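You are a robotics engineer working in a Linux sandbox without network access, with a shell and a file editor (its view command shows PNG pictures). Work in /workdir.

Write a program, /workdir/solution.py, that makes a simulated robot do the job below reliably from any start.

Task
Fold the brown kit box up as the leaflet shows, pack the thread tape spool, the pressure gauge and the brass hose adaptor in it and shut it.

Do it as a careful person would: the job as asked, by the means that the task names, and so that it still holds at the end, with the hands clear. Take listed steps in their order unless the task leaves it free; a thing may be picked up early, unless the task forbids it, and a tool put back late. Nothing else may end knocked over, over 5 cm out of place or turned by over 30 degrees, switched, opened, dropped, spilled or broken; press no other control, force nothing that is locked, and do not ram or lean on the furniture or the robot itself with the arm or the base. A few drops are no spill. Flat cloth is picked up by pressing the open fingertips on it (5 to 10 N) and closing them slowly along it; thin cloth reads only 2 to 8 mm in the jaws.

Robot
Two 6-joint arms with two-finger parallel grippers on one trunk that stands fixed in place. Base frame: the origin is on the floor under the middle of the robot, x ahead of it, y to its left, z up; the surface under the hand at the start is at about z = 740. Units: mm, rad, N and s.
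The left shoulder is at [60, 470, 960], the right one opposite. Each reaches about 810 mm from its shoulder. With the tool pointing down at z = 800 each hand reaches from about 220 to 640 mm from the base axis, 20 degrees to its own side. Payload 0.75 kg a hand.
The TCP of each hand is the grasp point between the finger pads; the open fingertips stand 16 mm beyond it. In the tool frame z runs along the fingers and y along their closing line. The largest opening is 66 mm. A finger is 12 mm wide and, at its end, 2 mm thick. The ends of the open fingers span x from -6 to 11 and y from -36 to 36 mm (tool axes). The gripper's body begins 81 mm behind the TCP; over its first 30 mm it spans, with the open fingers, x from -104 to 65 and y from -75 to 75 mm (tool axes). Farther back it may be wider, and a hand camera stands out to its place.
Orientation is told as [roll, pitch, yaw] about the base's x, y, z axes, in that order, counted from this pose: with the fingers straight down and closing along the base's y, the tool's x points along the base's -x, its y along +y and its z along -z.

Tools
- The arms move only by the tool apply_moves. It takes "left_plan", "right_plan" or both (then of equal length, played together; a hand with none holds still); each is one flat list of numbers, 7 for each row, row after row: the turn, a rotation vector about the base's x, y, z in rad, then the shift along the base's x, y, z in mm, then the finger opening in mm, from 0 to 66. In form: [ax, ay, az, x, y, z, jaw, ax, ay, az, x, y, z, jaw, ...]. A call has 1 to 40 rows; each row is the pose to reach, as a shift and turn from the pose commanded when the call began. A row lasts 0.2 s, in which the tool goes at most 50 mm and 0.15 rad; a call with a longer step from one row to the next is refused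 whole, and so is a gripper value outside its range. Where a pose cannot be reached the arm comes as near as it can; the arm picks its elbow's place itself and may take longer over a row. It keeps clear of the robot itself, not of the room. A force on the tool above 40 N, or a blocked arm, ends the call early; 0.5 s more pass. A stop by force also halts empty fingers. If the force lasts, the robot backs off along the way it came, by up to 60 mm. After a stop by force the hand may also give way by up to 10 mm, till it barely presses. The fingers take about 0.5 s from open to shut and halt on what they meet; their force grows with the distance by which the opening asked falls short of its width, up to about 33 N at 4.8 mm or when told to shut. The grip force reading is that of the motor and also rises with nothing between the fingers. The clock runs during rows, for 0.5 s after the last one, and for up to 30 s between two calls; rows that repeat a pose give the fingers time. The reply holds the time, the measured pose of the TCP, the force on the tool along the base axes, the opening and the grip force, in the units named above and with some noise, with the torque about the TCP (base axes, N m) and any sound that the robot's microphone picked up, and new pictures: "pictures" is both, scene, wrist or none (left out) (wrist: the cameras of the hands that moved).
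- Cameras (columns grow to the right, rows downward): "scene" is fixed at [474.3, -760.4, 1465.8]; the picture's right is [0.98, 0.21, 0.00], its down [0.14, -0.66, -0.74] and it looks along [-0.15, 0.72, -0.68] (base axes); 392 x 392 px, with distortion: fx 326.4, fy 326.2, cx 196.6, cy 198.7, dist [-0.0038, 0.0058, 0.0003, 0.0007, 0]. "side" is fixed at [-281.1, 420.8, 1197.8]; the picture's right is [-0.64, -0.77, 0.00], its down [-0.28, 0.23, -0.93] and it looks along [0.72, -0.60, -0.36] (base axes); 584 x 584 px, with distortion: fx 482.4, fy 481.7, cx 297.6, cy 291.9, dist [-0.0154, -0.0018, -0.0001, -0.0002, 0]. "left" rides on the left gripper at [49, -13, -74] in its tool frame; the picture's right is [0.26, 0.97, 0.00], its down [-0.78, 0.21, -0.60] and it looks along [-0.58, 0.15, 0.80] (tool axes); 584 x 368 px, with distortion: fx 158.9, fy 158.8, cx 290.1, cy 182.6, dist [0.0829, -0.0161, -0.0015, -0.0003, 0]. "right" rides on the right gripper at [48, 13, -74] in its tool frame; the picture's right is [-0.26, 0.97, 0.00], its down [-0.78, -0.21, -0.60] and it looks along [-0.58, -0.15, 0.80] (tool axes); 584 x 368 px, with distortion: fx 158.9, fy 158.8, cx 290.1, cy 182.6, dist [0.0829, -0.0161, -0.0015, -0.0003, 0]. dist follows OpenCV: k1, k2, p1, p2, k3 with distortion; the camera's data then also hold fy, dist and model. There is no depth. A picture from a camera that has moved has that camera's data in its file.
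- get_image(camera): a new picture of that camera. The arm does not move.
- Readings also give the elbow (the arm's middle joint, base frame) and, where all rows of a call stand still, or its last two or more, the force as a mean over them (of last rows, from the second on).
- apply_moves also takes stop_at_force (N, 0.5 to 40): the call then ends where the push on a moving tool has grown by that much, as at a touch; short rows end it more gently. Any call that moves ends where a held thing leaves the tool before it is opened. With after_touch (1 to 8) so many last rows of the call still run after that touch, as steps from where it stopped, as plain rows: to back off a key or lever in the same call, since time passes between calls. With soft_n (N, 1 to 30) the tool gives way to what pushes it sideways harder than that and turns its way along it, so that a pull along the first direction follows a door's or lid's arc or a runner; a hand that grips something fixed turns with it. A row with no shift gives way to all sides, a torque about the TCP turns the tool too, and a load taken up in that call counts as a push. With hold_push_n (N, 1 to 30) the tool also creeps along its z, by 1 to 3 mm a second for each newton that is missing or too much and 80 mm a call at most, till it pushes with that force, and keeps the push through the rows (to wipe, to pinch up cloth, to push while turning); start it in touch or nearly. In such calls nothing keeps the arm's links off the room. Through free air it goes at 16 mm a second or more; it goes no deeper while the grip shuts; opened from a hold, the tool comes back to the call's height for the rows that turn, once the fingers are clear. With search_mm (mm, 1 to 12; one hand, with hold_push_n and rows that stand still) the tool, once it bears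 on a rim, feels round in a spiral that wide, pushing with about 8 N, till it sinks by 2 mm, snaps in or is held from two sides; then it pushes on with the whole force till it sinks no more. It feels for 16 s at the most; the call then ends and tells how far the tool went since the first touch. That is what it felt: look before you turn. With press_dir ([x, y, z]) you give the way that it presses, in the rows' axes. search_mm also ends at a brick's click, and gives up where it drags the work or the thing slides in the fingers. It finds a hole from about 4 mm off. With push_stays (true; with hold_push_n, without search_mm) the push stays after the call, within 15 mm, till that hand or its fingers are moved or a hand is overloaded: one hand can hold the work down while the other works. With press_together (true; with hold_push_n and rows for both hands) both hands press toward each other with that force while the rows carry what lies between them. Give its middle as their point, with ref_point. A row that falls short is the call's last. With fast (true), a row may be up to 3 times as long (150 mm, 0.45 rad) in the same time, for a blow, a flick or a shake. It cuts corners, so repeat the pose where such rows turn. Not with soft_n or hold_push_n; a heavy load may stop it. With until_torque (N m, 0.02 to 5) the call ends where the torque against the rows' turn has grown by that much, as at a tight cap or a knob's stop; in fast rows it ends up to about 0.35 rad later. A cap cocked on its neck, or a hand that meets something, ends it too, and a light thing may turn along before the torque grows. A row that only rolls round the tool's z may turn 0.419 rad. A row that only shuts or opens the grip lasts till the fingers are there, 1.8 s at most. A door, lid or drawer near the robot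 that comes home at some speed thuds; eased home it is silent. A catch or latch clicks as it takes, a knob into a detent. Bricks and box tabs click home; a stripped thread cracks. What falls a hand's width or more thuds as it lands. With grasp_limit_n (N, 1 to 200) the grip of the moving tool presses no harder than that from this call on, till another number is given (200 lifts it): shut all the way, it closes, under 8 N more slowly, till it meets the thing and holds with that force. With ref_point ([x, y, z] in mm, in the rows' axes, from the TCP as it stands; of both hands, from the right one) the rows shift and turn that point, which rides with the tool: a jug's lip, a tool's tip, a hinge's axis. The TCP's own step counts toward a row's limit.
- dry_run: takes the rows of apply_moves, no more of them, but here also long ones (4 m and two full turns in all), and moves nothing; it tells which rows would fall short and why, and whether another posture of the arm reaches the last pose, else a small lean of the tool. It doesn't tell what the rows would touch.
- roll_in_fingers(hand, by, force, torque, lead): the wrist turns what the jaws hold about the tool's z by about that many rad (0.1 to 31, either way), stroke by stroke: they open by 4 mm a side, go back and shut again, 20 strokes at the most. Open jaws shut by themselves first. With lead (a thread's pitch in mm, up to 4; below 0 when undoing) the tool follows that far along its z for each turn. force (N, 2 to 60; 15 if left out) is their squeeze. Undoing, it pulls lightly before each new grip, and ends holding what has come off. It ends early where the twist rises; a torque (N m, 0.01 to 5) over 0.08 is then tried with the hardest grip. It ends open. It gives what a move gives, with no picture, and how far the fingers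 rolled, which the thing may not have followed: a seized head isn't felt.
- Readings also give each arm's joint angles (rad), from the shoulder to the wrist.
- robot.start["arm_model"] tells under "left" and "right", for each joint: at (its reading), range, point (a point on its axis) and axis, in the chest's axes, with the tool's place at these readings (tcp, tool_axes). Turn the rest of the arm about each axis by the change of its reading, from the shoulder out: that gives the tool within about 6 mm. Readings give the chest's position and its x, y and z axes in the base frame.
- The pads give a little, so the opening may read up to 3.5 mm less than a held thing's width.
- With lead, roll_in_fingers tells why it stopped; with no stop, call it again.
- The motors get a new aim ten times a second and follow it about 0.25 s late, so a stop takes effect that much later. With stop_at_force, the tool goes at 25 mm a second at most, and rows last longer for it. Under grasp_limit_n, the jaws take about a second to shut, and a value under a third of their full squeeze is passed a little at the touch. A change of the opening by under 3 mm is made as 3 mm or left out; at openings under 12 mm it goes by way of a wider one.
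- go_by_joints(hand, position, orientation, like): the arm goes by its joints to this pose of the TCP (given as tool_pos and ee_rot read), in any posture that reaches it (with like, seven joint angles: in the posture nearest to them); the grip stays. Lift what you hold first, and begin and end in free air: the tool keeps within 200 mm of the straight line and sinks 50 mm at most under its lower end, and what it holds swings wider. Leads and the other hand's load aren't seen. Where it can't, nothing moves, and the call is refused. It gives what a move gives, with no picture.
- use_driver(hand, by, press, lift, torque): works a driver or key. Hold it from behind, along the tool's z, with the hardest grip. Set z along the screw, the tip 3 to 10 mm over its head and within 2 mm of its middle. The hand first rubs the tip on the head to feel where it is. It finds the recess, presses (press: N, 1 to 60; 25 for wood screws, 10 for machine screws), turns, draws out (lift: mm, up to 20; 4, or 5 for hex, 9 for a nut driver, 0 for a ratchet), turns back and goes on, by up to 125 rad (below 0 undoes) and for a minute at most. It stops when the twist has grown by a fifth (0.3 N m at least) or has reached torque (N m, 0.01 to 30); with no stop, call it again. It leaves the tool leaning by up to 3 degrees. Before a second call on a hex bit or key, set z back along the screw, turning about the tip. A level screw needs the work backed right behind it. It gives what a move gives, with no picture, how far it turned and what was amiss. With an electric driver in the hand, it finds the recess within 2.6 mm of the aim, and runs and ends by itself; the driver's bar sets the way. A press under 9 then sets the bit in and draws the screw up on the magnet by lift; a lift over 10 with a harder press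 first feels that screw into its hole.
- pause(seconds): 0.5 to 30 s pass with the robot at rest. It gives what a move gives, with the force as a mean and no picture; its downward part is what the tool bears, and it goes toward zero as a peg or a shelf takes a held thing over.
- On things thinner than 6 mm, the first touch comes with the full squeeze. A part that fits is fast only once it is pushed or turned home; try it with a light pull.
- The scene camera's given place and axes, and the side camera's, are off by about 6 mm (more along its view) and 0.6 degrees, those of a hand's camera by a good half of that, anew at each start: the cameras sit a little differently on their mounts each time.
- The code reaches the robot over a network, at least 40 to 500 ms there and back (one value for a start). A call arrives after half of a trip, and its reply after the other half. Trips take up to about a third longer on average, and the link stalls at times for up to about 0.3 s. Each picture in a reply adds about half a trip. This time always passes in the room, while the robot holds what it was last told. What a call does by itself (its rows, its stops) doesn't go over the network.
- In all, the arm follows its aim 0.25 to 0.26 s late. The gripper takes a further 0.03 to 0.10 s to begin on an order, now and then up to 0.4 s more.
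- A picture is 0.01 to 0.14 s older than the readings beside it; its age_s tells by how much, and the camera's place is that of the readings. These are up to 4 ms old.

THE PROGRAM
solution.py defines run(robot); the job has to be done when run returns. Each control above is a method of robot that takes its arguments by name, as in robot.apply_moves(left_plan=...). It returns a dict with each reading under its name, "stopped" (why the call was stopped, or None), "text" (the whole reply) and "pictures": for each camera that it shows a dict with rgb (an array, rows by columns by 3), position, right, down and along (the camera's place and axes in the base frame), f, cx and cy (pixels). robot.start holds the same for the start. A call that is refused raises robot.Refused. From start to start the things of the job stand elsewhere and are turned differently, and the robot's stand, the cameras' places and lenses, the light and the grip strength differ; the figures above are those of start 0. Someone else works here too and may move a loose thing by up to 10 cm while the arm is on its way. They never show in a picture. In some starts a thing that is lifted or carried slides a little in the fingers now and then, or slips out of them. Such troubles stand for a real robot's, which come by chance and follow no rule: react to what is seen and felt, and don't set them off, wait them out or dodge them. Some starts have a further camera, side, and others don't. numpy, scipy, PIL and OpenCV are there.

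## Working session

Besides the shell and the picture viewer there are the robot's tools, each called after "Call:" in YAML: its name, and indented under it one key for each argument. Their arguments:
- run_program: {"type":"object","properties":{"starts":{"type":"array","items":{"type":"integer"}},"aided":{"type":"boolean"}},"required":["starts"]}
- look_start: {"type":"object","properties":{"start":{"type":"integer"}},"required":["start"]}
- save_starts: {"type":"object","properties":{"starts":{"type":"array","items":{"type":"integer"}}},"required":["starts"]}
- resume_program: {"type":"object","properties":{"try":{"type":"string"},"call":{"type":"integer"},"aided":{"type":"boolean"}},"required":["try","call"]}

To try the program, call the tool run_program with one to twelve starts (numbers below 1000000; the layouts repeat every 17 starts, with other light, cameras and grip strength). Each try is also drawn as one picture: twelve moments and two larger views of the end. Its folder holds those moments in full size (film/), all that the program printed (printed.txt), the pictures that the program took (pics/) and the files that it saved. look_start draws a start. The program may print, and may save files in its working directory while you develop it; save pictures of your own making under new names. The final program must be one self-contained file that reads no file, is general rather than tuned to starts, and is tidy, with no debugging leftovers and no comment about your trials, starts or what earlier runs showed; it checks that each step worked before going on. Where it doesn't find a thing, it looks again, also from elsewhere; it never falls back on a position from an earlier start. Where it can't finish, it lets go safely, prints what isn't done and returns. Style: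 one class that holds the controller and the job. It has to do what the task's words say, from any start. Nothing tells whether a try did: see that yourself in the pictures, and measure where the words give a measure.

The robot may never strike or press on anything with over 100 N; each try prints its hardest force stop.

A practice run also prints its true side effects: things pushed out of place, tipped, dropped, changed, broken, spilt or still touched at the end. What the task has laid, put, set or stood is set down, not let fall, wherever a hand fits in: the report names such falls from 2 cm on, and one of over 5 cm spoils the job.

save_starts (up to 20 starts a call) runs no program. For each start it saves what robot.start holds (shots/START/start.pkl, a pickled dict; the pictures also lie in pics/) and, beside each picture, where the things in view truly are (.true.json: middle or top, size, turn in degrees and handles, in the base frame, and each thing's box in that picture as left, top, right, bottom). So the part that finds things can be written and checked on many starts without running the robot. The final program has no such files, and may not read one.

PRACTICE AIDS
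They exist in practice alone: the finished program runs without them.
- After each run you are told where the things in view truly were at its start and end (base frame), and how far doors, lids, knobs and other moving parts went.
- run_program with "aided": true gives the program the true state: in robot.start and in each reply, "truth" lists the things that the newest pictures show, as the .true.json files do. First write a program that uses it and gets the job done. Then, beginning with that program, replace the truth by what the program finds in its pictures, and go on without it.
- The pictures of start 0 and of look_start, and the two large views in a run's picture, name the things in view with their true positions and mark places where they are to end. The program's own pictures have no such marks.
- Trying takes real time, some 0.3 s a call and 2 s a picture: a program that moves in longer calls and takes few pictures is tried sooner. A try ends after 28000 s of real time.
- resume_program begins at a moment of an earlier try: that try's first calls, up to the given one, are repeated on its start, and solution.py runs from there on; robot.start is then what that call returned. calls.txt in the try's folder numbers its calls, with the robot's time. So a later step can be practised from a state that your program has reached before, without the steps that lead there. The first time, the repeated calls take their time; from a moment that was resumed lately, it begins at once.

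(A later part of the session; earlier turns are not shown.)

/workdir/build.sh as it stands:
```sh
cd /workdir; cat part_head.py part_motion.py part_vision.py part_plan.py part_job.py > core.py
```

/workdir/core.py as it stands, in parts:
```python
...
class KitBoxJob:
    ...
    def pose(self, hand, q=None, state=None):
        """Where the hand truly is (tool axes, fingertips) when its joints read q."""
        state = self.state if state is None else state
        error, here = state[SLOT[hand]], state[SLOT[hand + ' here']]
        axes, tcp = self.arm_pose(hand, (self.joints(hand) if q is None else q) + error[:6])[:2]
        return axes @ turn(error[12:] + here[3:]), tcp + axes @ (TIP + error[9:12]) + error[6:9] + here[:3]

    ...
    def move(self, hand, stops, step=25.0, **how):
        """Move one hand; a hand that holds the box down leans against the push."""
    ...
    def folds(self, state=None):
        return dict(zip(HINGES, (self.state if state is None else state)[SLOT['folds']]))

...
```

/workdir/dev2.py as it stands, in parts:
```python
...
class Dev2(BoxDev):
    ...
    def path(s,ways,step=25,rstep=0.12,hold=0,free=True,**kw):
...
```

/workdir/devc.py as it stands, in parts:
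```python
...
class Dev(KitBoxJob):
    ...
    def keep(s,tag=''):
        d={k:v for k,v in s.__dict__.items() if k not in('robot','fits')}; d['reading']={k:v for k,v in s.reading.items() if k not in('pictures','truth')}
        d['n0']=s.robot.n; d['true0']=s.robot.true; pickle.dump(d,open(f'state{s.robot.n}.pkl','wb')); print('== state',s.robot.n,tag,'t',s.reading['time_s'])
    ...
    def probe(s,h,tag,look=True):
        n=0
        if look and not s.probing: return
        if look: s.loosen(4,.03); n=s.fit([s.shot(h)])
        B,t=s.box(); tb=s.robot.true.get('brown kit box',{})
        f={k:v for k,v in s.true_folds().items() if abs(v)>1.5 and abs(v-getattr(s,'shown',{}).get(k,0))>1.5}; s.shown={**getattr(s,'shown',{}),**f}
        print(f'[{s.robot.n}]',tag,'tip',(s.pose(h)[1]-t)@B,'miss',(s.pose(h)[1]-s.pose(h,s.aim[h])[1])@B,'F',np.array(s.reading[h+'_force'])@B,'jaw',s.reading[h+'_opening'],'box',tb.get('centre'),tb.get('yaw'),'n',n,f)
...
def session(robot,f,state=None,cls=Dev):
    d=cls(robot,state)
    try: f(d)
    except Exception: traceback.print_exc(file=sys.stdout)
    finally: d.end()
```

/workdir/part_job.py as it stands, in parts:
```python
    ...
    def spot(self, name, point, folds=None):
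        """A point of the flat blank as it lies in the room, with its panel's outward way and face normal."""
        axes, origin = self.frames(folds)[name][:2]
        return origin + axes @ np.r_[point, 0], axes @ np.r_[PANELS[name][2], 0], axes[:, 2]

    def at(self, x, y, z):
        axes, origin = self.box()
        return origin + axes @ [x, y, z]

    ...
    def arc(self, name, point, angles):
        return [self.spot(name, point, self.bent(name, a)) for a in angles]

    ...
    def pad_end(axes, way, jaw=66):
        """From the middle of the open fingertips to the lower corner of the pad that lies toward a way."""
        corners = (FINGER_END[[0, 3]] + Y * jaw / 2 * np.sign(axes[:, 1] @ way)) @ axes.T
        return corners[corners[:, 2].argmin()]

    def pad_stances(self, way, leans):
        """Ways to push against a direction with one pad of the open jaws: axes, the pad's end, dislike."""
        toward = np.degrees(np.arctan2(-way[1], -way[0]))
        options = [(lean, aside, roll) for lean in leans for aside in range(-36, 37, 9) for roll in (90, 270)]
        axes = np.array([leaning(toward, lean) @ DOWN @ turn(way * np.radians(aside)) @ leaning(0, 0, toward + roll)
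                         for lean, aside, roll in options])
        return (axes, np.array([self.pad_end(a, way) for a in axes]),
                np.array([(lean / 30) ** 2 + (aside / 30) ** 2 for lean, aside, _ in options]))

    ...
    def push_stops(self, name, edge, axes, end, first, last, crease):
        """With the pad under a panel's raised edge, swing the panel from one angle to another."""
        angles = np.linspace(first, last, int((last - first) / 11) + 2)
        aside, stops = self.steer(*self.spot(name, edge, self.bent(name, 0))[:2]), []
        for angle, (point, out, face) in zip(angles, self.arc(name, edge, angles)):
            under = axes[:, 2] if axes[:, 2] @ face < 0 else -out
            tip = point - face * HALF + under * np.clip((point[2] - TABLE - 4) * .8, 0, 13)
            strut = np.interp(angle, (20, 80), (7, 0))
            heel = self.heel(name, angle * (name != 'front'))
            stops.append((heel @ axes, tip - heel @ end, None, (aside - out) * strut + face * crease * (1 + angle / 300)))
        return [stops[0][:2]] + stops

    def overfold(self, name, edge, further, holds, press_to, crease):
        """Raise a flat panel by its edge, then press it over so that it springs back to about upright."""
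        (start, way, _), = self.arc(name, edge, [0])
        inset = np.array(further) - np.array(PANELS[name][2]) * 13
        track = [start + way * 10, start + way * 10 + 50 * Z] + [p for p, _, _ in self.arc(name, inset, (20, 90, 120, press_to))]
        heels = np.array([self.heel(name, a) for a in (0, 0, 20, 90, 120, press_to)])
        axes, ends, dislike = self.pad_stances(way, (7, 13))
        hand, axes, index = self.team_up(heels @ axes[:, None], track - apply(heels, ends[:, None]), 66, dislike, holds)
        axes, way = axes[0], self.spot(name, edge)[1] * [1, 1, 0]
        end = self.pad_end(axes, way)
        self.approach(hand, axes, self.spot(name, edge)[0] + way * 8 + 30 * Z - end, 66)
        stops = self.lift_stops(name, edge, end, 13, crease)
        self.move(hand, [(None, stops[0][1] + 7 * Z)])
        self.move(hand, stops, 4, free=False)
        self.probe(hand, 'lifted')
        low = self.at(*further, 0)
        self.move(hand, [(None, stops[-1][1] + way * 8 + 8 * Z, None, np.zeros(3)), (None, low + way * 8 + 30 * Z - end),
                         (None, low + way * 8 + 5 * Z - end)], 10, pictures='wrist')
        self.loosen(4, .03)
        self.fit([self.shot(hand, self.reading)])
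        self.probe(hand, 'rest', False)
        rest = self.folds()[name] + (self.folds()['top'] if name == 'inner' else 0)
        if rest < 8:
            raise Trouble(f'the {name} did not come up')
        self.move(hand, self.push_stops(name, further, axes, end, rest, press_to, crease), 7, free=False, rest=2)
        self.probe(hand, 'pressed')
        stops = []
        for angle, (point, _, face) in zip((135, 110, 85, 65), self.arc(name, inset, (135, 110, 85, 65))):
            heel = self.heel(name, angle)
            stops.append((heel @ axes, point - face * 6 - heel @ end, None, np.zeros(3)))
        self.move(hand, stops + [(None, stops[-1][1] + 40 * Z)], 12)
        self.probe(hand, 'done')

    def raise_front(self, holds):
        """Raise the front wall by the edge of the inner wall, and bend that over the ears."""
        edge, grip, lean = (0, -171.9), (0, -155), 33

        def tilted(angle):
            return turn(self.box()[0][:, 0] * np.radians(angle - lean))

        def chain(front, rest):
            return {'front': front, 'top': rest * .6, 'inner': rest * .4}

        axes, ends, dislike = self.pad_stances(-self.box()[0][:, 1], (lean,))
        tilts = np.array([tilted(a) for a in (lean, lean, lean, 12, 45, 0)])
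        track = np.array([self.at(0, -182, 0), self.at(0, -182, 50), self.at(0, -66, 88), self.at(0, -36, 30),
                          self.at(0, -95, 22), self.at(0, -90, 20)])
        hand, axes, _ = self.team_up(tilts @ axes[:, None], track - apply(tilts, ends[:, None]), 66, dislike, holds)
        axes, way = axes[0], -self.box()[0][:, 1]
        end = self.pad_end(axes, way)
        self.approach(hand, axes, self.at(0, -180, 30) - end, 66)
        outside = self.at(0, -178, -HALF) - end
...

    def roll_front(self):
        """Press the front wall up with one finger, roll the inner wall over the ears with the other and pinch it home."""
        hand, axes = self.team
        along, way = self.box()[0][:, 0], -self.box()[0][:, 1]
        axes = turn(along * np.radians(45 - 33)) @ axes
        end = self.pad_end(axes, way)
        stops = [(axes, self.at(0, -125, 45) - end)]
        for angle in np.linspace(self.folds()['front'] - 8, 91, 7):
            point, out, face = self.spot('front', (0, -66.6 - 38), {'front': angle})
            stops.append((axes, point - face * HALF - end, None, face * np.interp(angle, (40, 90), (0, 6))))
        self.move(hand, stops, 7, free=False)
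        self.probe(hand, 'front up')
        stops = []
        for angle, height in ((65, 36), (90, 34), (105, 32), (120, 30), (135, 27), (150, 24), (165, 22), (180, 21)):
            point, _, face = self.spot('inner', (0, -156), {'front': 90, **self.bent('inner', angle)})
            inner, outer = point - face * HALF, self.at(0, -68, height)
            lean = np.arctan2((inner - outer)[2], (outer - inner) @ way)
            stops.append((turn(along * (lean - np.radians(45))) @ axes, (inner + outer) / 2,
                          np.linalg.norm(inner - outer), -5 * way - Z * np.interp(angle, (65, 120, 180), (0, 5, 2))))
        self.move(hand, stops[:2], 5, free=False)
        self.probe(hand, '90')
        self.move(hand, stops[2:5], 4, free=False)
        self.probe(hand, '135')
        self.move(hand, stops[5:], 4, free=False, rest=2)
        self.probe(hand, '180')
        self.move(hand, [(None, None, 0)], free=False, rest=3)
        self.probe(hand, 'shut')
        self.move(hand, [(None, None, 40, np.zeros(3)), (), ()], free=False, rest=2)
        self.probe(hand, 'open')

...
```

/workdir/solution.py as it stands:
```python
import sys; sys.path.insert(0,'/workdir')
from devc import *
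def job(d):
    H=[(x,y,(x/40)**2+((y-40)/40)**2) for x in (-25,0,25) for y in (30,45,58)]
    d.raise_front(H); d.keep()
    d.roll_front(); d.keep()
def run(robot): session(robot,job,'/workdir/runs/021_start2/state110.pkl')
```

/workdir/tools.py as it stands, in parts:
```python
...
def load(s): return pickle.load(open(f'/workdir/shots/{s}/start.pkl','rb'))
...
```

```bash
cd /workdir && cat $(ls -d runs/* | tail -1)/out.txt
```

```text
[110] team 5.9 right 9 (np.float64(0.0), np.float64(58.0))
[120] lifted tip [   1.4 -111.8   81.4] miss [-3.7  8.9 -3.4] F [-1.  -1.5 -5. ] jaw 66.0 box [380.0, -42.0, 751.0] 21.0 n 22 {'front': 18.9, 'top': 7.9, 'inner': 6.8, 'back': 8.5}
   [121] stopped stopped in row 4 (left hand): the force on the tool passed its limit at 40 N (the readings are from after the stop); the commanded pose is now the measured one
[121] rest tip [   5.  -136.4   80.8] miss [0. 0. 0.] F [-0.8 -0.8 -0.5] jaw 66.0 box [380.0, -43.0, 741.0] 21.0 n 0 {'front': 2.7}
[123] front up tip [  6.9 -24.9 115.4] miss [ 1.2  8.7 11.1] F [-8.2 -3.3  1. ] jaw 66.0 box [380.0, -43.0, 741.0] 21.0 n 78 {}
[125] 50 tip [  0.8  -0.5 100. ] miss [-4.3 11.8  4.5] F [-7.9 -3.6  1.1] jaw 66.0 box [380.0, -43.0, 741.0] 21.0 n 66 {}
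[127] 95 tip [ 5.2 -1.7 68.1] miss [-0.2 -1.4  0.8] F [-8.5 -4.6  1.6] jaw 66.0 box [380.0, -43.0, 741.0] 21.0 n 58 {}
[129] 140 tip [ 10.9 -19.3  36.3] miss [  5.7 -11.6   0. ] F [-8.6 -4.1  1.2] jaw 66.0 box [380.0, -43.0, 741.0] 21.0 n 54 {}
[131] done tip [  9.2 -84.6  95.1] miss [ 5.4  2.3 10.4] F [0.1 1.4 1.7] jaw 66.0 box [380.0, -43.0, 741.0] 21.0 n 87 {}
== state 131  t 336.7
[133] front up tip [ -0.1 -28.7  66. ] miss [-6.7 17.1  4.5] F [-3.8 -2.5 -1.8] jaw 66.0 box [380.0, -43.0, 741.0] 21.0 n 91 {}
[135] 90 tip [ -7.7 -34.4  45.1] miss [-7.9 15.  -0.4] F [-1.7 -0.2 -4.2] jaw 45.4 box [380.0, -43.0, 741.0] 21.0 n 63 {}
[137] 135 tip [ -9.4 -37.8  27.7] miss [-9.3 14.9 -2.1] F [-7.7 -3.9  2.8] jaw 30.4 box [380.0, -43.0, 741.0] 21.0 n 51 {}
[139] 180 tip [ -8.9 -44.6  21.9] miss [-7.2 17.6  1. ] F [-7.3 -6.   1.4] jaw 10.4 box [380.0, -43.0, 741.0] 21.0 n 63 {}
[141] shut tip [ -9.  -45.7  21.4] miss [-7.1 16.8  0.6] F [-6.1 -4.3  1. ] jaw 0.0 box [380.0, -43.0, 741.0] 21.0 n 54 {}
[143] open tip [ -2.2 -57.2  21.8] miss [-0.9  5.1  1. ] F [-1.8  0.6  0.8] jaw 40.0 box [380.0, -43.0, 741.0] 21.0 n 58 {}
== state 143  t 356.3
```

```bash
cd /workdir && python3 - <<'EOF'
s=open('part_job.py').read()
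a=s.index("    def raise_front"); b=s.index("    def roll_front")
t=s[a:b]
t=t.replace("edge, grip, lean = (0, -171.9), (0, -155), 33","edge, grip, lean, jaw = (0, -171.9), (0, -155), 33, 30")
t=t.replace("(lean,))","(lean,), jaw)").replace("None]), 66, dislike","None]), jaw, dislike").replace("self.pad_end(axes, way)","self.pad_end(axes, way, jaw)").replace("- end, 66)","- end, jaw)")
t=t.replace("dislike, holds)","dislike, holds, 18)")
s=s[:a]+t+s[b:]
s=s.replace("def pad_stances(self, way, leans):","def pad_stances(self, way, leans, jaw=66):").replace("self.pad_end(a, way) for a in axes","self.pad_end(a, way, jaw) for a in axes")
s=s.replace("stops = [(axes, self.at(0, -125, 45) - end)]","stops = [(axes, self.at(0, -135, 50) - end, 66)]")
open('part_job.py','w').write(s)
EOF
sh build.sh; sed -i 's/    H=.*/    H=[(x,y,(x\/40)**2+((y-10)\/20)**2) for x in (-25,0,25) for y in (10,22,34)]/' solution.py
python3 -c "import core"
```

```text
(no output)
```

Call:
resume_program:
  try: "021_start2"
  call: 110
  aided: true

```text
start 2: the program ran to its end; ended at 351 s after 33 calls; force stops 1, the hardest at 40 N; side effects: none; picture: runs/026_start2/film.png
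truly, at the start (base frame, mm): brown kit box middle [425.0, 62.0, 741.0], turned 22.0 degrees; thread tape spool middle [266.0, -309.0, 749.0], turned 54.0 degrees; brown kit box inside top [425.0, 64.0, 743.0], turned 22.0 degrees; pressure gauge middle [513.0, -219.0, 750.0], turned -68.0 degrees; brass hose adaptor middle [422.0, -228.0, 751.0], turned -55.0 degrees; brown kit box left back ear middle [291.0, 106.0, 741.0], turned to 0.0 degrees (shut 90.0, open 0.0); brown kit box left side middle [326.0, 21.0, 741.0], turned to -0.0 degrees (shut 90.0, open 0.0); brown kit box left lid wing middle [267.0, 194.0, 741.0], turned to 0.0 degrees (shut 90.0, open 0.0); brown kit box back wall middle [390.0, 148.0, 741.0], turned to -0.0 degrees (shut 90.0, open 0.0); brown kit box left front ear middle [362.0, -64.0, 741.0], turned to -0.0 degrees (shut 90.0, open 0.0); brown kit box lid middle [357.0, 228.0, 741.0], turned to -0.0 degrees (shut 90.0, open 0.0); brown kit box front wall middle [460.0, -23.0, 741.0], turned to -0.0 degrees (shut 90.0, open 0.0); brown kit box inner wall middle [482.0, -76.0, 741.0], turned to -0.0 degrees (shut 90.0, open 0.0); brown kit box wall top middle [471.0, -50.0, 741.0], turned to -0.0 degrees (shut 90.0, open 0.0); brown kit box lid flap middle [326.0, 304.0, 741.0], turned to 0.0 degrees (shut 90.0, open 0.0); brown kit box right back ear middle [489.0, 188.0, 741.0], turned to 0.0 degrees (shut 90.0, open 0.0)
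truly, at the end (base frame, mm): brown kit box middle [367.0, -5.0, 741.0], turned 22.0 degrees; thread tape spool middle [266.0, -309.0, 749.0], turned 54.0 degrees; brown kit box inside top [367.0, -4.0, 743.0], turned 22.0 degrees; pressure gauge middle [513.0, -219.0, 750.0], turned -68.0 degrees; brass hose adaptor middle [381.0, -292.0, 751.0], turned -47.0 degrees; brown kit box wall top middle [405.0, -97.0, 785.0], turned to 22.6 degrees (shut 90.0, open 0.0); brown kit box front wall middle [399.0, -82.0, 762.0], turned to 52.5 degrees (shut 90.0, open 0.0); brown kit box inner wall middle [404.0, -95.0, 814.0], turned to 21.2 degrees (shut 90.0, open 0.0); brown kit box right front ear middle [448.0, -45.0, 773.0], turned to 82.4 degrees (shut 90.0, open 0.0); brown kit box left front ear middle [339.0, -89.0, 772.0], turned to 83.5 degrees (shut 90.0, open 0.0); brown kit box right side middle [448.0, 28.0, 766.0], turned to 76.3 degrees (shut 90.0, open 0.0); brown kit box right back ear middle [397.0, 79.0, 773.0], turned to 82.7 degrees (shut 90.0, open 0.0); brown kit box left side middle [288.0, -38.0, 767.0], turned to 79.5 degrees (shut 90.0, open 0.0); brown kit box left back ear middle [288.0, 34.0, 772.0], turned to 83.6 degrees (shut 90.0, open 0.0); brown kit box back wall middle [332.0, 80.0, 742.0], turned to 0.0 degrees (shut 90.0, open 0.0); brown kit box lid middle [299.0, 160.0, 742.0], turned to -0.0 degrees (shut 90.0, open 0.0)
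truly, parts that move: brown kit box left back ear turns from 90 (shut) to 0 (open) degrees: 0 at the start, 0 to 84 on the way, 83.6 at the end; brown kit box left side turns from 90 (shut) to 0 (open) degrees: -0 at the start, -0 to 80 on the way, 79.5 at the end; brown kit box left lid wing turns from 90 (shut) to 0 (open) degrees: 0 at the start, 0 to 0 on the way, 0 at the end; brown kit box back wall turns from 90 (shut) to 0 (open) degrees: -0 at the start, -0.8 to 0.7 on the way, 0 at the end; brown kit box left front ear turns from 90 (shut) to 0 (open) degrees: -0 at the start, -0 to 114.8 on the way, 83.5 at the end; brown kit box lid turns from 90 (shut) to 0 (open) degrees: -0 at the start, -0 to 0.6 on the way, -0 at the end; brown kit box front wall turns from 90 (shut) to 0 (open) degrees: -0 at the start, -0 to 94.5 on the way, 52.5 at the end; brown kit box inner wall turns from 90 (shut) to 0 (open) degrees: -0 at the start, -0 to 46.9 on the way, 21.2 at the end
```

```bash
cd /workdir && cat $(ls -d runs/* | tail -1)/out.txt
```

```text
[110] team 7.46 right 9 (np.float64(0.0), np.float64(22.0))
[120] lifted tip [  -2.9 -123.9   71.9] miss [-4.7 11.3 -3.4] F [-0.5 -1.2 -6.3] jaw 30.4 box [382.0, -43.0, 741.0] 21.0 n 80 {'front': 36.9, 'top': 7.2, 'inner': 6.2}
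[121] rest tip [   8.4 -170.3   18.4] miss [-0.1  0.  -0.1] F [-4.6  0.2  2.5] jaw 30.0 box [382.0, -43.0, 741.0] 21.0 n 0 {'front': 12.6}
[123] front up tip [  1.  -50.2  95.6] miss [-1.   0.3 -0.1] F [-8.4 -4.4  1.9] jaw 30.2 box [382.0, -43.0, 741.0] 21.0 n 84 {'front': 88.5, 'front ear+': 89.2, 'front ear-': 89.2}
[125] 50 tip [  0.5 -21.3  84.7] miss [-4.7  5.8 -1.3] F [-6.2 -4.   6.2] jaw 29.8 box [382.0, -43.0, 741.0] 21.0 n 95 {'front': 94.5, 'top': 34.3, 'inner': 12.7, 'front ear+': 110.9, 'side-': 78.0, 'front ear-': 114.8}
[127] 95 tip [  2.1 -13.1  66.6] miss [-4.1  2.9  7.4] F [-15.1  -6.8  18.1] jaw 29.2 box [382.0, -43.0, 741.0] 21.0 n 68 {'top': 38.2, 'inner': 42.6, 'side+': 79.1, 'front ear-': 110.5}
   [128] stopped stopped in row 6 (right hand): the force on the tool passed its limit at 40 N (the readings are from after the stop); the commanded pose is now the measured one
[129] 140 tip [  3.9 -11.6  63.4] miss [0. 0. 0.] F [4.9 2.4 2.6] jaw 30.0 box [382.0, -43.0, 741.0] 21.0 n 63 {'inner': 46.3, 'side-': 80.0}
[131] done tip [   8.2 -106.2   84.6] miss [ 4.5 -0.9 10.2] F [1.5 0.8 2.5] jaw 30.0 box [382.0, -43.0, 741.0] 21.0 n 81 {'front': 50.1, 'top': 22.3, 'inner': 23.7, 'side+': 77.3, 'front ear+': 83.0, 'front ear-': 84.0}
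== state 131  t 332.9
[133] front up tip [ -0.3 -27.3  64.5] miss [-5.4 17.   2.9] F [-3.9 -2.2 -1.2] jaw 66.0 box [365.0, 4.0, 742.0] 18.0 n 18 {}
[135] 90 tip [ -7.5 -33.5  45.1] miss [-7.6 15.6 -0.5] F [-0.2 -0.2 -4.4] jaw 45.6 box [363.0, 9.0, 741.0] 18.0 n 6 {}
[137] 135 tip [ -9.3 -36.7  27.5] miss [-9.3 15.7 -2.1] F [-7.2 -3.5  2.1] jaw 30.4 box [363.0, 9.0, 741.0] 18.0 n 0 {}
[139] 180 tip [ -0.4 -46.9  31.1] miss [-0.4 16.3 11. ] F [-7.7 -7.3  9.7] jaw 10.8 box [368.0, -6.0, 741.0] 22.0 n 2 {'front': 62.4, 'top': 29.6, 'inner': 21.2}
[141] shut tip [ -0.2 -47.1  31.4] miss [-0.2 16.1 11.2] F [-0.2 -2.4 12.7] jaw 10.2 box [368.0, -6.0, 741.0] 22.0 n 2 {'top': 31.4}
[143] open tip [  1.3 -55.7  24.8] miss [1.3 7.4 4.6] F [2.9 2.5 1.4] jaw 40.0 box [367.0, -5.0, 741.0] 22.0 n 0 {'front': 52.5, 'top': 22.6}
== state 143  t 351.2
```

```bash
cd /workdir && cat runs/018_start2/out.txt; cat runs/018_start2/solution.py; python3 - <<'EOF'
s=open('part_job.py').read()
s=s.replace("face * crease * (1 + angle / 300)))","face * (crease * (1 + angle / 300) + np.interp(angle, (135, 165), (0, 6)))))")
s=s.replace("""        self.probe(hand, 'pressed')
        stops = []
        for angle, (point, _, face) in zip((135""","""        self.probe(hand, 'pressed')
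        self.move(hand, [(None, None, None, self.load[hand] - 6 * Z)], free=False, rest=2)
        self.probe(hand, 'pressed more')
        stops = []
        for angle, (point, _, face) in zip((135""")
open('part_job.py','w').write(s)
EOF
sh build.sh; cat > solution.py <<'EOF'
import sys; sys.path.insert(0,'/workdir')
from devc import *
def job(d):
    H=[(x,y,((y-30)/45)**2) for x in (20,40,58) for y in (40,55,80,100)]
    d.overfold('side-',(-132.9,25),(-132.9,-20),H,175,3.8); d.keep()
    d.overfold('side+',(132.9,25),(132.9,-20),[(-x,y,c) for x,y,c in H],175,3.8); d.keep()
def run(robot): session(robot,job,'/workdir/runs/015_start2/state12.pkl')
EOF
ls runs/015_start2/*.pkl
```

```text
[12] stance (14, -9, 90) 0.46
[12] hold (np.float64(58.0), np.float64(40.0)) [210.  30.   0.] 0.47
[19] lifted tip [-87.   26.8  38.6] miss [ -7.5  -3.2 -12.2] F [-22.5  -8.6   6.2] jaw 66.0 box [426.0, 62.0, 741.0] 23.0 n 145 {'side-': 37.7}
[21] rest tip [-109.5  -20.6   14.7] miss [ 0.7 -2.3  0.3] F [-0.6  0.7  2.8] jaw 66.0 box [426.0, 62.0, 741.0] 23.0 n 191 {'side-': 14.3}
[23] pressed tip [-15.1 -14.6  28.7] miss [-2.1 -0.4  8.3] F [-16.4  -9.1  17.3] jaw 66.0 box [427.0, 62.0, 741.0] 23.0 n 163 {'side-': 150.6, 'front ear-': -39.9, 'back ear-': -39.8}
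[25] done tip [-66.2 -19.8  78.1] miss [ 0.6 -2.5 -4.6] F [-0.2  0.2 -3.2] jaw 66.0 box [427.0, 62.0, 741.0] 23.0 n 209 {'side-': 79.2, 'front ear-': -25.3, 'back ear-': -25.3}
== state 25  t 70.3
[25] stance (7, -18, 270) 0.69
[25] hold (np.float64(-58.0), np.float64(-40.0)) [  0.  30. 180.] 0.55
[34] lifted tip [ 78.8 -28.   44.1] miss [ 0.2  0.2 -1.6] F [13.2 -3.5  4.3] jaw 66.0 box [412.0, 55.0, 741.0] 22.0 n 150 {'side+': 53.1, 'side-': 72.6, 'front ear-': -14.3, 'back ear-': -14.9}
[36] rest tip [109.7  13.5  10.7] miss [-0.8 -1.3  0.7] F [ 0.8 -1.1  2.7] jaw 66.0 box [412.0, 55.0, 741.0] 22.0 n 85 {'side+': 23.9}
[38] pressed tip [22.  13.5 25.1] miss [11.  -2.7  9.2] F [ 4.2 -0.8 16. ] jaw 66.0 box [412.0, 55.0, 741.0] 22.0 n 88 {'side+': 143.6, 'front ear+': -19.2, 'back ear+': -19.2}
[40] done tip [65.1 14.7 77.3] miss [-0.4  0.3 -1.7] F [-0.2 -0.5 -4.9] jaw 66.0 box [412.0, 55.0, 741.0] 22.0 n 160 {'side+': 76.6, 'front ear+': -6.4, 'back ear+': -6.3}
== state 40  t 114.3
import sys; sys.path.insert(0,'/workdir')
from devc import *
def job(d):
    H=lambda g:[(g*x,g*y,((y-30)/45)**2) for x in (20,40,58) for y in (40,55,80,100)]
    d.overfold('right','side-',(-132.9,25),(-132.9,-20),H(1),165); d.keep()
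    d.overfold('left','side+',(132.9,-25),(132.9,20),H(-1),165); d.keep()
def run(robot): session(robot,job,'/workdir/runs/015_start2/state12.pkl')
runs/015_start2/fits.pkl
runs/015_start2/state12.pkl
runs/015_start2/state37.pkl
runs/015_start2/state64.pkl
runs/015_start2/state77.pkl
```

Call:
resume_program:
  try: "015_start2"
  call: 12
  aided: true

```text
start 2: the program ran to its end; ended at 137 s after 41 calls; force stops 1, the hardest at 40 N; side effects: kit box is still touched; picture: runs/027_start2/film.png
truly, at the start (base frame, mm): brown kit box middle [425.0, 62.0, 741.0], turned 22.0 degrees; thread tape spool middle [266.0, -309.0, 749.0], turned 54.0 degrees; brown kit box inside top [425.0, 64.0, 743.0], turned 22.0 degrees; pressure gauge middle [513.0, -219.0, 750.0], turned -68.0 degrees; brass hose adaptor middle [422.0, -228.0, 751.0], turned -55.0 degrees; brown kit box left back ear middle [291.0, 106.0, 741.0], turned to 0.0 degrees (shut 90.0, open 0.0); brown kit box left side middle [326.0, 21.0, 741.0], turned to -0.0 degrees (shut 90.0, open 0.0); brown kit box left lid wing middle [267.0, 194.0, 741.0], turned to 0.0 degrees (shut 90.0, open 0.0); brown kit box back wall middle [390.0, 148.0, 741.0], turned to -0.0 degrees (shut 90.0, open 0.0); brown kit box left front ear middle [362.0, -64.0, 741.0], turned to -0.0 degrees (shut 90.0, open 0.0); brown kit box lid middle [357.0, 228.0, 741.0], turned to -0.0 degrees (shut 90.0, open 0.0); brown kit box front wall middle [460.0, -23.0, 741.0], turned to -0.0 degrees (shut 90.0, open 0.0); brown kit box inner wall middle [482.0, -76.0, 741.0], turned to -0.0 degrees (shut 90.0, open 0.0); brown kit box wall top middle [471.0, -50.0, 741.0], turned to -0.0 degrees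 (shut 90.0, open 0.0); brown kit box lid flap middle [326.0, 304.0, 741.0], turned to 0.0 degrees (shut 90.0, open 0.0); brown kit box right back ear middle [489.0, 188.0, 741.0], turned to 0.0 degrees (shut 90.0, open 0.0)
truly, at the end (base frame, mm): brown kit box middle [399.0, 32.0, 741.0], turned 22.0 degrees; thread tape spool middle [266.0, -309.0, 749.0], turned 54.0 degrees; brown kit box inside top [399.0, 33.0, 743.0], turned 22.0 degrees; pressure gauge middle [513.0, -219.0, 750.0], turned -68.0 degrees; brass hose adaptor middle [422.0, -228.0, 751.0], turned -55.0 degrees; brown kit box back wall middle [365.0, 117.0, 742.0], turned to 0.4 degrees (shut 90.0, open 0.0); brown kit box left back ear middle [279.0, 81.0, 765.0], turned to -13.2 degrees (shut 90.0, open 0.0); brown kit box right side middle [476.0, 63.0, 767.0], turned to 86.5 degrees (shut 90.0, open 0.0); brown kit box left side middle [319.0, -1.0, 767.0], turned to 78.1 degrees (shut 90.0, open 0.0); brown kit box right front ear middle [525.0, -12.0, 766.0], turned to -34.6 degrees (shut 90.0, open 0.0); brown kit box lid middle [332.0, 198.0, 742.0], turned to -0.4 degrees (shut 90.0, open 0.0); brown kit box right back ear middle [459.0, 149.0, 766.0], turned to -34.6 degrees (shut 90.0, open 0.0); brown kit box front wall middle [434.0, -54.0, 742.0], turned to -0.0 degrees (shut 90.0, open 0.0); brown kit box left lid wing middle [242.0, 164.0, 742.0], turned to 0.0 degrees (shut 90.0, open 0.0); brown kit box wall top middle [445.0, -81.0, 742.0], turned to 0.0 degrees (shut 90.0, open 0.0); brown kit box left front ear middle [348.0, -88.0, 765.0], turned to -13.2 degrees (shut 90.0, open 0.0)
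truly, parts that move: brown kit box left back ear turns from 90 (shut) to 0 (open) degrees: 0 at the start, -32.8 to 0.1 on the way, -13.2 at the end; brown kit box left side turns from 90 (shut) to 0 (open) degrees: -0 at the start, -0 to 146.8 on the way, 78.1 at the end; brown kit box left lid wing turns from 90 (shut) to 0 (open) degrees: 0 at the start, 0 to 0 on the way, 0 at the end; brown kit box back wall turns from 90 (shut) to 0 (open) degrees: -0 at the start, -0 to 0.4 on the way, 0.4 at the end; brown kit box left front ear turns from 90 (shut) to 0 (open) degrees: -0 at the start, -32.9 to -0 on the way, -13.2 at the end; brown kit box lid turns from 90 (shut) to 0 (open) degrees: -0 at the start, -0.4 to -0 on the way, -0.4 at the end; brown kit box front wall turns from 90 (shut) to 0 (open) degrees: -0 at the start, -0 to 0.3 on the way, -0 at the end; brown kit box inner wall turns from 90 (shut) to 0 (open) degrees: -0 at the start, -0 to -0 on the way, 0 at the end
```

```bash
cd /workdir && cat $(ls -d runs/* | tail -1)/out.txt
```

```text
[12] team 0.66 right 26 (np.float64(40.0), np.float64(40.0))
[19] lifted tip [-82.4  28.7  43.1] miss [-3.5 -1.3 -6.4] F [-20.6 -10.9   6.9] jaw 66.0 box [426.0, 61.0, 741.0] 22.0 n 155 {'side-': 48.1}
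[20] rest tip [-108.7  -17.1   12.8] miss [ 1.  -2.9 -0.3] F [-1.2 -0.9  2.2] jaw 66.0 box [426.0, 61.0, 741.0] 22.0 n 0 {'side-': 20.7}
   [21] stopped stopped in row 28 (right hand): the force on the tool passed its limit at 40 N (the readings are from after the stop); the commanded pose is now the measured one
[22] pressed tip [-22.3 -15.4  41.6] miss [0. 0. 0.] F [4.6 4.9 1.6] jaw 65.8 box [430.0, 63.0, 741.0] 23.0 n 162 {'side-': 146.6, 'front ear-': -31.2, 'back ear-': -31.1}
[24] pressed more tip [-24.1 -15.6  43.8] miss [-0.8  0.1  2.4] F [6.  4.8 0.5] jaw 65.6 box [431.0, 64.0, 741.0] 23.0 n 161 {'side-': 142.6, 'front ear-': -19.8, 'back ear-': -20.0}
[26] done tip [-93.5  -9.3  90.1] miss [ 2.5  2.7 10.6] F [ 0.   0.1 -4. ] jaw 66.0 box [448.0, 76.0, 742.0] 25.0 n 202 {'side-': 79.1, 'front ear-': -13.3, 'back ear-': -13.3}
== state 26  t 71.3
[26] team inf None None None
[26] slide [-49.5 -49.5   0. ]
[34] slid tip [-7.9 18.   0. ] miss [ 3.1  3.5 -2.2] F [-1.9  8.5  8. ] jaw 0.0 box [409.0, 37.0, 741.0] 23.0 n 0 {}
[36] slid tip [-8.9 17.7 -0. ] miss [ 1.   3.2 -2.3] F [-0.3  3.5  8.5] jaw 0.0 box [401.0, 31.0, 741.0] 23.0 n 0 {}
[36] team 3.43 left 4 (np.float64(-40.0), np.float64(55.0))
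[46] lifted tip [79.6 21.5 45.9] miss [-0.5  0.5 -1.6] F [13.5 -6.4  4.5] jaw 66.0 box [399.0, 32.0, 741.0] 22.0 n 97 {'side+': 54.5}
[47] rest tip [107.5 -25.1  10.9] miss [-0.2 -0.5  0.1] F [-1.3  0.8  1.9] jaw 66.0 box [400.0, 32.0, 741.0] 22.0 n 0 {'side+': 24.6}
[49] pressed tip [ 21.6 -23.3  39.1] miss [17.3 -1.9 15.1] F [ 8.  -6.  15.1] jaw 65.0 box [400.0, 32.0, 741.0] 22.0 n 114 {'side+': 147.5, 'front ear+': -29.1, 'back ear+': -29.0}
[51] pressed more tip [ 17.8 -22.9  33.1] miss [14.1 -1.5  9.4] F [ 4.2 -3.9 15.3] jaw 65.4 box [400.0, 32.0, 741.0] 22.0 n 100 {'side+': 158.9, 'front ear+': -68.3, 'back ear+': -68.2}
[53] done tip [ 69.3 -25.3  74. ] miss [-0.9  0.8 -4.4] F [ 0.6 -0.3 -4. ] jaw 66.0 box [399.0, 32.0, 741.0] 22.0 n 103 {'side+': 86.5, 'front ear+': -34.6, 'back ear+': -34.6}
== state 53  t 136.8
```

```bash
cd /workdir && python3 - <<'EOF'
s=open('part_job.py').read()
s=s.replace("face * (crease * (1 + angle / 300) + np.interp(angle, (135, 165), (0, 6)))))","face * crease * (1 + angle / 300)))")
a=s.index("        self.probe(hand, 'pressed')\n        self.move(hand, [(None, None, None, self.load"); b=s.index("    def raise_front")
s=s[:a]+'''        self.probe(hand, 'pressed')
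        self.team = hand, axes, end, inset

    def unpress(self, name):
        hand, axes, end, inset = self.team
        stops = []
        for angle, (point, _, face) in zip((135, 110, 85, 65), self.arc(name, inset, (135, 110, 85, 65))):
            heel = self.heel(name, angle)
            stops.append((heel @ axes, point - face * 6 - heel @ end, None, np.zeros(3)))
        self.move(hand, stops, 12)
        self.probe(hand, 'done')

'''+s[b:]
open('part_job.py','w').write(s)
EOF
sh build.sh; cat > solution.py <<'EOF'
import sys; sys.path.insert(0,'/workdir')
from devc import *
def job(d):
    H=[(x,y,((y-30)/45)**2) for x in (20,40,58) for y in (40,55,80,100)]
    d.overfold('side-',(-132.9,25),(-132.9,-20),H,140,3.8); d.keep()
    h,axes,end,inset=d.team
    def again(to):
        d.move(h,d.push_stops('side-',(-132.9,-20),axes,end,70,to,3.8),7,free=False,rest=2); d.probe(h,'again')
    d.unpress('side-')
    again(140); d.robot.pause(seconds=25); d.probe(h,'held')
    d.unpress('side-')
    again(140); d.keep()
    for f in (8,11,14,17,20,23):
        tip=d.pose(h)[1]; face=d.spot('side-',inset)[2]
        d.move(h,[(None,tip+face*2,None,face*f)],free=False,rest=2); d.probe(h,f'press {f}')
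        if d.folds()['side-']>166: break
    d.keep()
    d.unpress('side-')
def run(robot): session(robot,job,'/workdir/runs/015_start2/state12.pkl')
EOF
```

```text
(no output)
```

Call:
resume_program:
  try: "015_start2"
  call: 12
  aided: true

```text
start 2: the program ran to its end; ended at 119 s after 34 calls; force stops 0; side effects: kit box is still touched; picture: runs/028_start2/film.png
truly, at the start (base frame, mm): brown kit box middle [425.0, 62.0, 741.0], turned 22.0 degrees; thread tape spool middle [266.0, -309.0, 749.0], turned 54.0 degrees; brown kit box inside top [425.0, 64.0, 743.0], turned 22.0 degrees; pressure gauge middle [513.0, -219.0, 750.0], turned -68.0 degrees; brass hose adaptor middle [422.0, -228.0, 751.0], turned -55.0 degrees; brown kit box left back ear middle [291.0, 106.0, 741.0], turned to 0.0 degrees (shut 90.0, open 0.0); brown kit box left side middle [326.0, 21.0, 741.0], turned to -0.0 degrees (shut 90.0, open 0.0); brown kit box left lid wing middle [267.0, 194.0, 741.0], turned to 0.0 degrees (shut 90.0, open 0.0); brown kit box back wall middle [390.0, 148.0, 741.0], turned to -0.0 degrees (shut 90.0, open 0.0); brown kit box left front ear middle [362.0, -64.0, 741.0], turned to -0.0 degrees (shut 90.0, open 0.0); brown kit box lid middle [357.0, 228.0, 741.0], turned to -0.0 degrees (shut 90.0, open 0.0); brown kit box front wall middle [460.0, -23.0, 741.0], turned to -0.0 degrees (shut 90.0, open 0.0); brown kit box inner wall middle [482.0, -76.0, 741.0], turned to -0.0 degrees (shut 90.0, open 0.0); brown kit box wall top middle [471.0, -50.0, 741.0], turned to -0.0 degrees (shut 90.0, open 0.0); brown kit box lid flap middle [326.0, 304.0, 741.0], turned to 0.0 degrees (shut 90.0, open 0.0);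 brown kit box right back ear middle [489.0, 188.0, 741.0], turned to 0.0 degrees (shut 90.0, open 0.0)
truly, at the end (base frame, mm): brown kit box middle [427.0, 61.0, 741.0], turned 23.0 degrees; thread tape spool middle [266.0, -309.0, 749.0], turned 54.0 degrees; brown kit box inside top [426.0, 62.0, 743.0], turned 23.0 degrees; pressure gauge middle [513.0, -219.0, 750.0], turned -68.0 degrees; brass hose adaptor middle [422.0, -228.0, 751.0], turned -55.0 degrees; brown kit box left side middle [354.0, 29.0, 767.0], turned to 93.6 degrees (shut 90.0, open 0.0); brown kit box right side middle [526.0, 103.0, 742.0], turned to 0.2 degrees (shut 90.0, open 0.0); brown kit box right back ear middle [490.0, 187.0, 742.0], turned to 0.3 degrees (shut 90.0, open 0.0); brown kit box back wall middle [391.0, 145.0, 741.0], turned to 0.2 degrees (shut 90.0, open 0.0); brown kit box left front ear middle [370.0, -57.0, 768.0], turned to -40.0 degrees (shut 90.0, open 0.0); brown kit box left back ear middle [303.0, 100.0, 768.0], turned to -40.0 degrees (shut 90.0, open 0.0); brown kit box front wall middle [463.0, -24.0, 742.0], turned to -0.0 degrees (shut 90.0, open 0.0); brown kit box wall top middle [475.0, -51.0, 742.0], turned to -0.0 degrees (shut 90.0, open 0.0); brown kit box right lid wing middle [444.0, 266.0, 742.0], turned to 0.0 degrees (shut 90.0, open 0.0); brown kit box right front ear middle [562.0, 17.0, 742.0], turned to -0.0 degrees (shut 90.0, open 0.0); brown kit box lid middle [357.0, 225.0, 742.0], turned to -0.1 degrees (shut 90.0, open 0.0)
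truly, parts that move: brown kit box left back ear turns from 90 (shut) to 0 (open) degrees: 0 at the start, -78.8 to 0.1 on the way, -40 at the end; brown kit box left side turns from 90 (shut) to 0 (open) degrees: -0 at the start, -0 to 161.3 on the way, 93.6 at the end; brown kit box left lid wing turns from 90 (shut) to 0 (open) degrees: 0 at the start, 0 to 0 on the way, -0 at the end; brown kit box back wall turns from 90 (shut) to 0 (open) degrees: -0 at the start, -0 to 0.2 on the way, 0.2 at the end; brown kit box left front ear turns from 90 (shut) to 0 (open) degrees: -0 at the start, -78.9 to -0 on the way, -40 at the end; brown kit box lid turns from 90 (shut) to 0 (open) degrees: -0 at the start, -0.1 to -0 on the way, -0.1 at the end; brown kit box front wall turns from 90 (shut) to 0 (open) degrees: -0 at the start, -0 to -0 on the way, -0 at the end; brown kit box inner wall turns from 90 (shut) to 0 (open) degrees: -0 at the start, -0 to -0 on the way, -0 at the end
```

```bash
cd /workdir && cat $(ls -d runs/* | tail -1)/out.txt
```

```text
[12] team 0.57 right 6 (np.float64(58.0), np.float64(40.0))
[19] lifted tip [-79.9  26.8  42.2] miss [-1.3 -2.9 -4.7] F [-21.7  -7.8   7.7] jaw 66.0 box [426.0, 62.0, 741.0] 23.0 n 140 {'side-': 51.6}
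[20] rest tip [-108.3  -18.5   10.6] miss [ 1.2 -2.5  0.2] F [-0.6 -0.1  2. ] jaw 66.0 box [426.0, 61.0, 741.0] 23.0 n 0 {'side-': 22.6}
[22] pressed tip [-24.  -15.2  40.9] miss [-0.3 -3.2 -0.5] F [3.5 3.5 3. ] jaw 66.0 box [427.0, 61.0, 741.0] 23.0 n 161 {'side-': 138.8, 'front ear-': -8.3, 'back ear-': -8.3}
== state 22  t 65.5
[24] done tip [-68.2 -19.7  34.2] miss [ 1.3 -3.3 -3.3] F [11.5  8.1 -2.2] jaw 66.0 box [427.0, 61.0, 741.0] 23.0 n 175 {'side-': 72.7}
[26] again tip [-20.9 -20.9  42.3] miss [ 3.2 -6.8  1.2] F [2.3 3.1 3.6] jaw 66.0 box [427.0, 61.0, 741.0] 23.0 n 157 {'side-': 139.2}
[28] held tip [-21.4 -20.9  42.7] miss [ 3.2 -6.8  1.2] F [2.3 3.2 3.6] jaw 66.0 box [427.0, 61.0, 741.0] 23.0 n 157 {}
[30] done tip [-68.7 -18.9  35.8] miss [ 1.1 -0.8 -1.9] F [10.7  7.2 -3. ] jaw 66.0 box [427.0, 61.0, 741.0] 23.0 n 181 {'side-': 82.4}
[32] again tip [-21.3 -20.9  41.8] miss [ 3.2 -8.1  0.8] F [3.5 3.1 2.6] jaw 66.0 box [427.0, 61.0, 741.0] 23.0 n 159 {'side-': 139.5}
== state 32  t 104.6
[34] press 8 tip [-21.  -20.1  41.2] miss [-1.1  0.4  0.8] F [-4.1  1.9  3.1] jaw 66.0 box [427.0, 61.0, 741.0] 23.0 n 158 {'front ear-': -12.1, 'back ear-': -12.1}
[36] press 11 tip [-20.1 -20.   40.3] miss [-0.3 -0.5  0.7] F [-12.7  -4.4   7.8] jaw 66.0 box [427.0, 61.0, 741.0] 23.0 n 157 {'side-': 142.4, 'front ear-': -16.6, 'back ear-': -16.6}
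[38] press 14 tip [-18.8 -20.1  38.5] miss [ 0.2 -0.1 -0.1] F [-10.9  -2.7  11.6] jaw 66.0 box [427.0, 61.0, 741.0] 23.0 n 160 {'side-': 145.9, 'front ear-': -25.6, 'back ear-': -25.6}
[40] press 17 tip [-16.8 -19.6  35.7] miss [ 0.7 -0.3 -1.2] F [-10.2  -1.   13.4] jaw 65.8 box [427.0, 61.0, 741.0] 23.0 n 147 {'side-': 150.9, 'front ear-': -42.8, 'back ear-': -42.7}
[42] press 20 tip [-14.6 -20.3  30.2] miss [ 1.2 -0.2 -3.8] F [-6.1  2.1 14.9] jaw 65.0 box [427.0, 61.0, 741.0] 23.0 n 130 {'side-': 159.5, 'front ear-': -73.1, 'back ear-': -73.0}
[44] press 23 tip [-13.9 -20.4  28.9] miss [0.4 0.  0.6] F [-12.8  -3.3  24.1] jaw 65.2 box [427.0, 61.0, 741.0] 23.0 n 128 {'side-': 161.3, 'front ear-': -78.9, 'back ear-': -78.8}
== state 44  t 114.9
[46] done tip [-69.4 -17.4  36.5] miss [ 0.5 -0.1 -0.9] F [10.8  7.7 -3.1] jaw 66.0 box [427.0, 61.0, 741.0] 23.0 n 158 {'side-': 93.6, 'front ear-': -40.0, 'back ear-': -40.0}
```

```bash
cd /workdir
cat > solution.py <<'EOF'
import sys; sys.path.insert(0,'/workdir')
from devc import *
def job(d):
    h,axes,end,inset=d.team
    def again(to):
        d.move(h,d.push_stops('side-',(-132.9,-20),axes,end,70,to,3.8),7,free=False,rest=2); d.probe(h,'again')
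    d.robot.pause(seconds=10); d.unpress('side-'); d.shown={}
    again(140); d.unpress('side-'); d.shown={}
    again(140); d.robot.pause(seconds=20); d.unpress('side-'); d.shown={}
    again(140); d.robot.pause(seconds=30); d.unpress('side-'); d.shown={}
    again(140); d.robot.pause(seconds=30); d.robot.pause(seconds=30); d.unpress('side-'); d.shown={}
    d.robot.pause(seconds=30); d.probe(h,'later')
def run(robot): session(robot,job,'/workdir/runs/028_start2/state22.pkl')
EOF
```

```text
(no output)
```

Call:
resume_program:
  try: "028_start2"
  call: 22
  aided: true

```text
start 2: the program ran to its end; ended at 249 s after 25 calls; force stops 0; side effects: kit box is still touched; picture: runs/029_start2/film.png
truly, at the start (base frame, mm): brown kit box middle [425.0, 62.0, 741.0], turned 22.0 degrees; thread tape spool middle [266.0, -309.0, 749.0], turned 54.0 degrees; brown kit box inside top [425.0, 64.0, 743.0], turned 22.0 degrees; pressure gauge middle [513.0, -219.0, 750.0], turned -68.0 degrees; brass hose adaptor middle [422.0, -228.0, 751.0], turned -55.0 degrees; brown kit box left back ear middle [291.0, 106.0, 741.0], turned to 0.0 degrees (shut 90.0, open 0.0); brown kit box left side middle [326.0, 21.0, 741.0], turned to -0.0 degrees (shut 90.0, open 0.0); brown kit box left lid wing middle [267.0, 194.0, 741.0], turned to 0.0 degrees (shut 90.0, open 0.0); brown kit box back wall middle [390.0, 148.0, 741.0], turned to -0.0 degrees (shut 90.0, open 0.0); brown kit box left front ear middle [362.0, -64.0, 741.0], turned to -0.0 degrees (shut 90.0, open 0.0); brown kit box lid middle [357.0, 228.0, 741.0], turned to -0.0 degrees (shut 90.0, open 0.0); brown kit box front wall middle [460.0, -23.0, 741.0], turned to -0.0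 degrees (shut 90.0, open 0.0); brown kit box inner wall middle [482.0, -76.0, 741.0], turned to -0.0 degrees (shut 90.0, open 0.0); brown kit box wall top middle [471.0, -50.0, 741.0], turned to -0.0 degrees (shut 90.0, open 0.0); brown kit box lid flap middle [326.0, 304.0, 741.0], turned to 0.0 degrees (shut 90.0, open 0.0); brown kit box right back ear middle [489.0, 188.0, 741.0], turned to 0.0 degrees (shut 90.0, open 0.0)
truly, at the end (base frame, mm): brown kit box middle [427.0, 61.0, 741.0], turned 23.0 degrees; thread tape spool middle [266.0, -309.0, 749.0], turned 54.0 degrees; brown kit box inside top [426.0, 62.0, 743.0], turned 23.0 degrees; pressure gauge middle [513.0, -219.0, 750.0], turned -68.0 degrees; brass hose adaptor middle [422.0, -228.0, 751.0], turned -55.0 degrees; brown kit box left side middle [349.0, 28.0, 767.0], turned to 82.9 degrees (shut 90.0, open 0.0); brown kit box right side middle [526.0, 102.0, 742.0], turned to 0.3 degrees (shut 90.0, open 0.0); brown kit box right back ear middle [490.0, 187.0, 742.0], turned to 0.3 degrees (shut 90.0, open 0.0); brown kit box back wall middle [391.0, 146.0, 741.0], turned to 0.2 degrees (shut 90.0, open 0.0); brown kit box left front ear middle [384.0, -58.0, 767.0], turned to -0.9 degrees (shut 90.0, open 0.0); brown kit box left back ear middle [313.0, 112.0, 767.0], turned to -0.9 degrees (shut 90.0, open 0.0); brown kit box front wall middle [463.0, -24.0, 742.0], turned to -0.0 degrees (shut 90.0, open 0.0); brown kit box wall top middle [474.0, -51.0, 742.0], turned to -0.0 degrees (shut 90.0, open 0.0); brown kit box right lid wing middle [444.0, 266.0, 742.0], turned to 0.0 degrees (shut 90.0, open 0.0); brown kit box right front ear middle [561.0, 17.0, 742.0], turned to -0.0 degrees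 (shut 90.0, open 0.0); brown kit box lid middle [357.0, 226.0, 742.0], turned to -0.2 degrees (shut 90.0, open 0.0)
truly, parts that move: brown kit box left back ear turns from 90 (shut) to 0 (open) degrees: 0 at the start, -10.3 to 0.1 on the way, -0.9 at the end; brown kit box left side turns from 90 (shut) to 0 (open) degrees: -0 at the start, -0 to 139.7 on the way, 82.9 at the end; brown kit box left lid wing turns from 90 (shut) to 0 (open) degrees: 0 at the start, 0 to 0 on the way, -0 at the end; brown kit box back wall turns from 90 (shut) to 0 (open) degrees: -0 at the start, -0 to 0.2 on the way, 0.2 at the end; brown kit box left front ear turns from 90 (shut) to 0 (open) degrees: -0 at the start, -10.3 to -0 on the way, -0.9 at the end; brown kit box lid turns from 90 (shut) to 0 (open) degrees: -0 at the start, -0.2 to -0 on the way, -0.2 at the end; brown kit box front wall turns from 90 (shut) to 0 (open) degrees: -0 at the start, -0 to -0 on the way, -0 at the end; brown kit box inner wall turns from 90 (shut) to 0 (open) degrees: -0 at the start, -0 to -0 on the way, -0 at the end
```

```bash
cd /workdir; cat $(ls -d runs/* | tail -1)/out.txt | cut -c1-20,110-; cat $(ls -d runs/* | tail -1)/calls.txt | tail -28 | cut -c1-60
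```

```text
[25] done tip [-67.923.0 n 183 {'side-': 82.1}
[27] again tip [-21..0 n 157 {'side-': 139.7, 'front ear-': -10.3, 'back ear-': -10.3}
[29] done tip [-68.623.0 n 176 {'side-': 82.6}
[31] again tip [-21..0 n 157 {'side-': 139.5, 'front ear-': -9.6, 'back ear-': -9.6}
[34] done tip [-68.823.0 n 197 {'side-': 82.9}
[36] again tip [-21..0 n 158 {'side-': 138.6, 'front ear-': -8.0, 'back ear-': -7.9}
[39] done tip [-69.323.0 n 198 {'side-': 82.9}
[41] again tip [-21..0 n 158 {'side-': 138.3, 'front ear-': -7.3, 'back ear-': -7.3}
[45] done tip [-68.823.0 n 200 {'side-': 82.9}
[47] later tip [-69. 23.0 n 173 {'side-': 82.9}
20 59.4 s apply_moves
21 65.5 s apply_moves
22 65.7 s get_image
23 76.4 s pause
24 78.9 s apply_moves
25 79.0 s get_image
26 82.6 s apply_moves
27 82.8 s get_image
28 85.4 s apply_moves
29 85.5 s get_image
30 89.2 s apply_moves
31 89.3 s get_image
32 110.1 s pause
33 112.5 s apply_moves
34 112.7 s get_image
35 116.3 s apply_moves
36 116.5 s get_image
37 147.3 s pause
38 149.8 s apply_moves
39 149.9 s get_image
40 153.5 s apply_moves
41 153.7 s get_image
42 184.5 s pause
43 215.1 s pause
44 217.6 s apply_moves
45 217.7 s get_image
46 248.5 s pause
47 248.7 s get_image
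```

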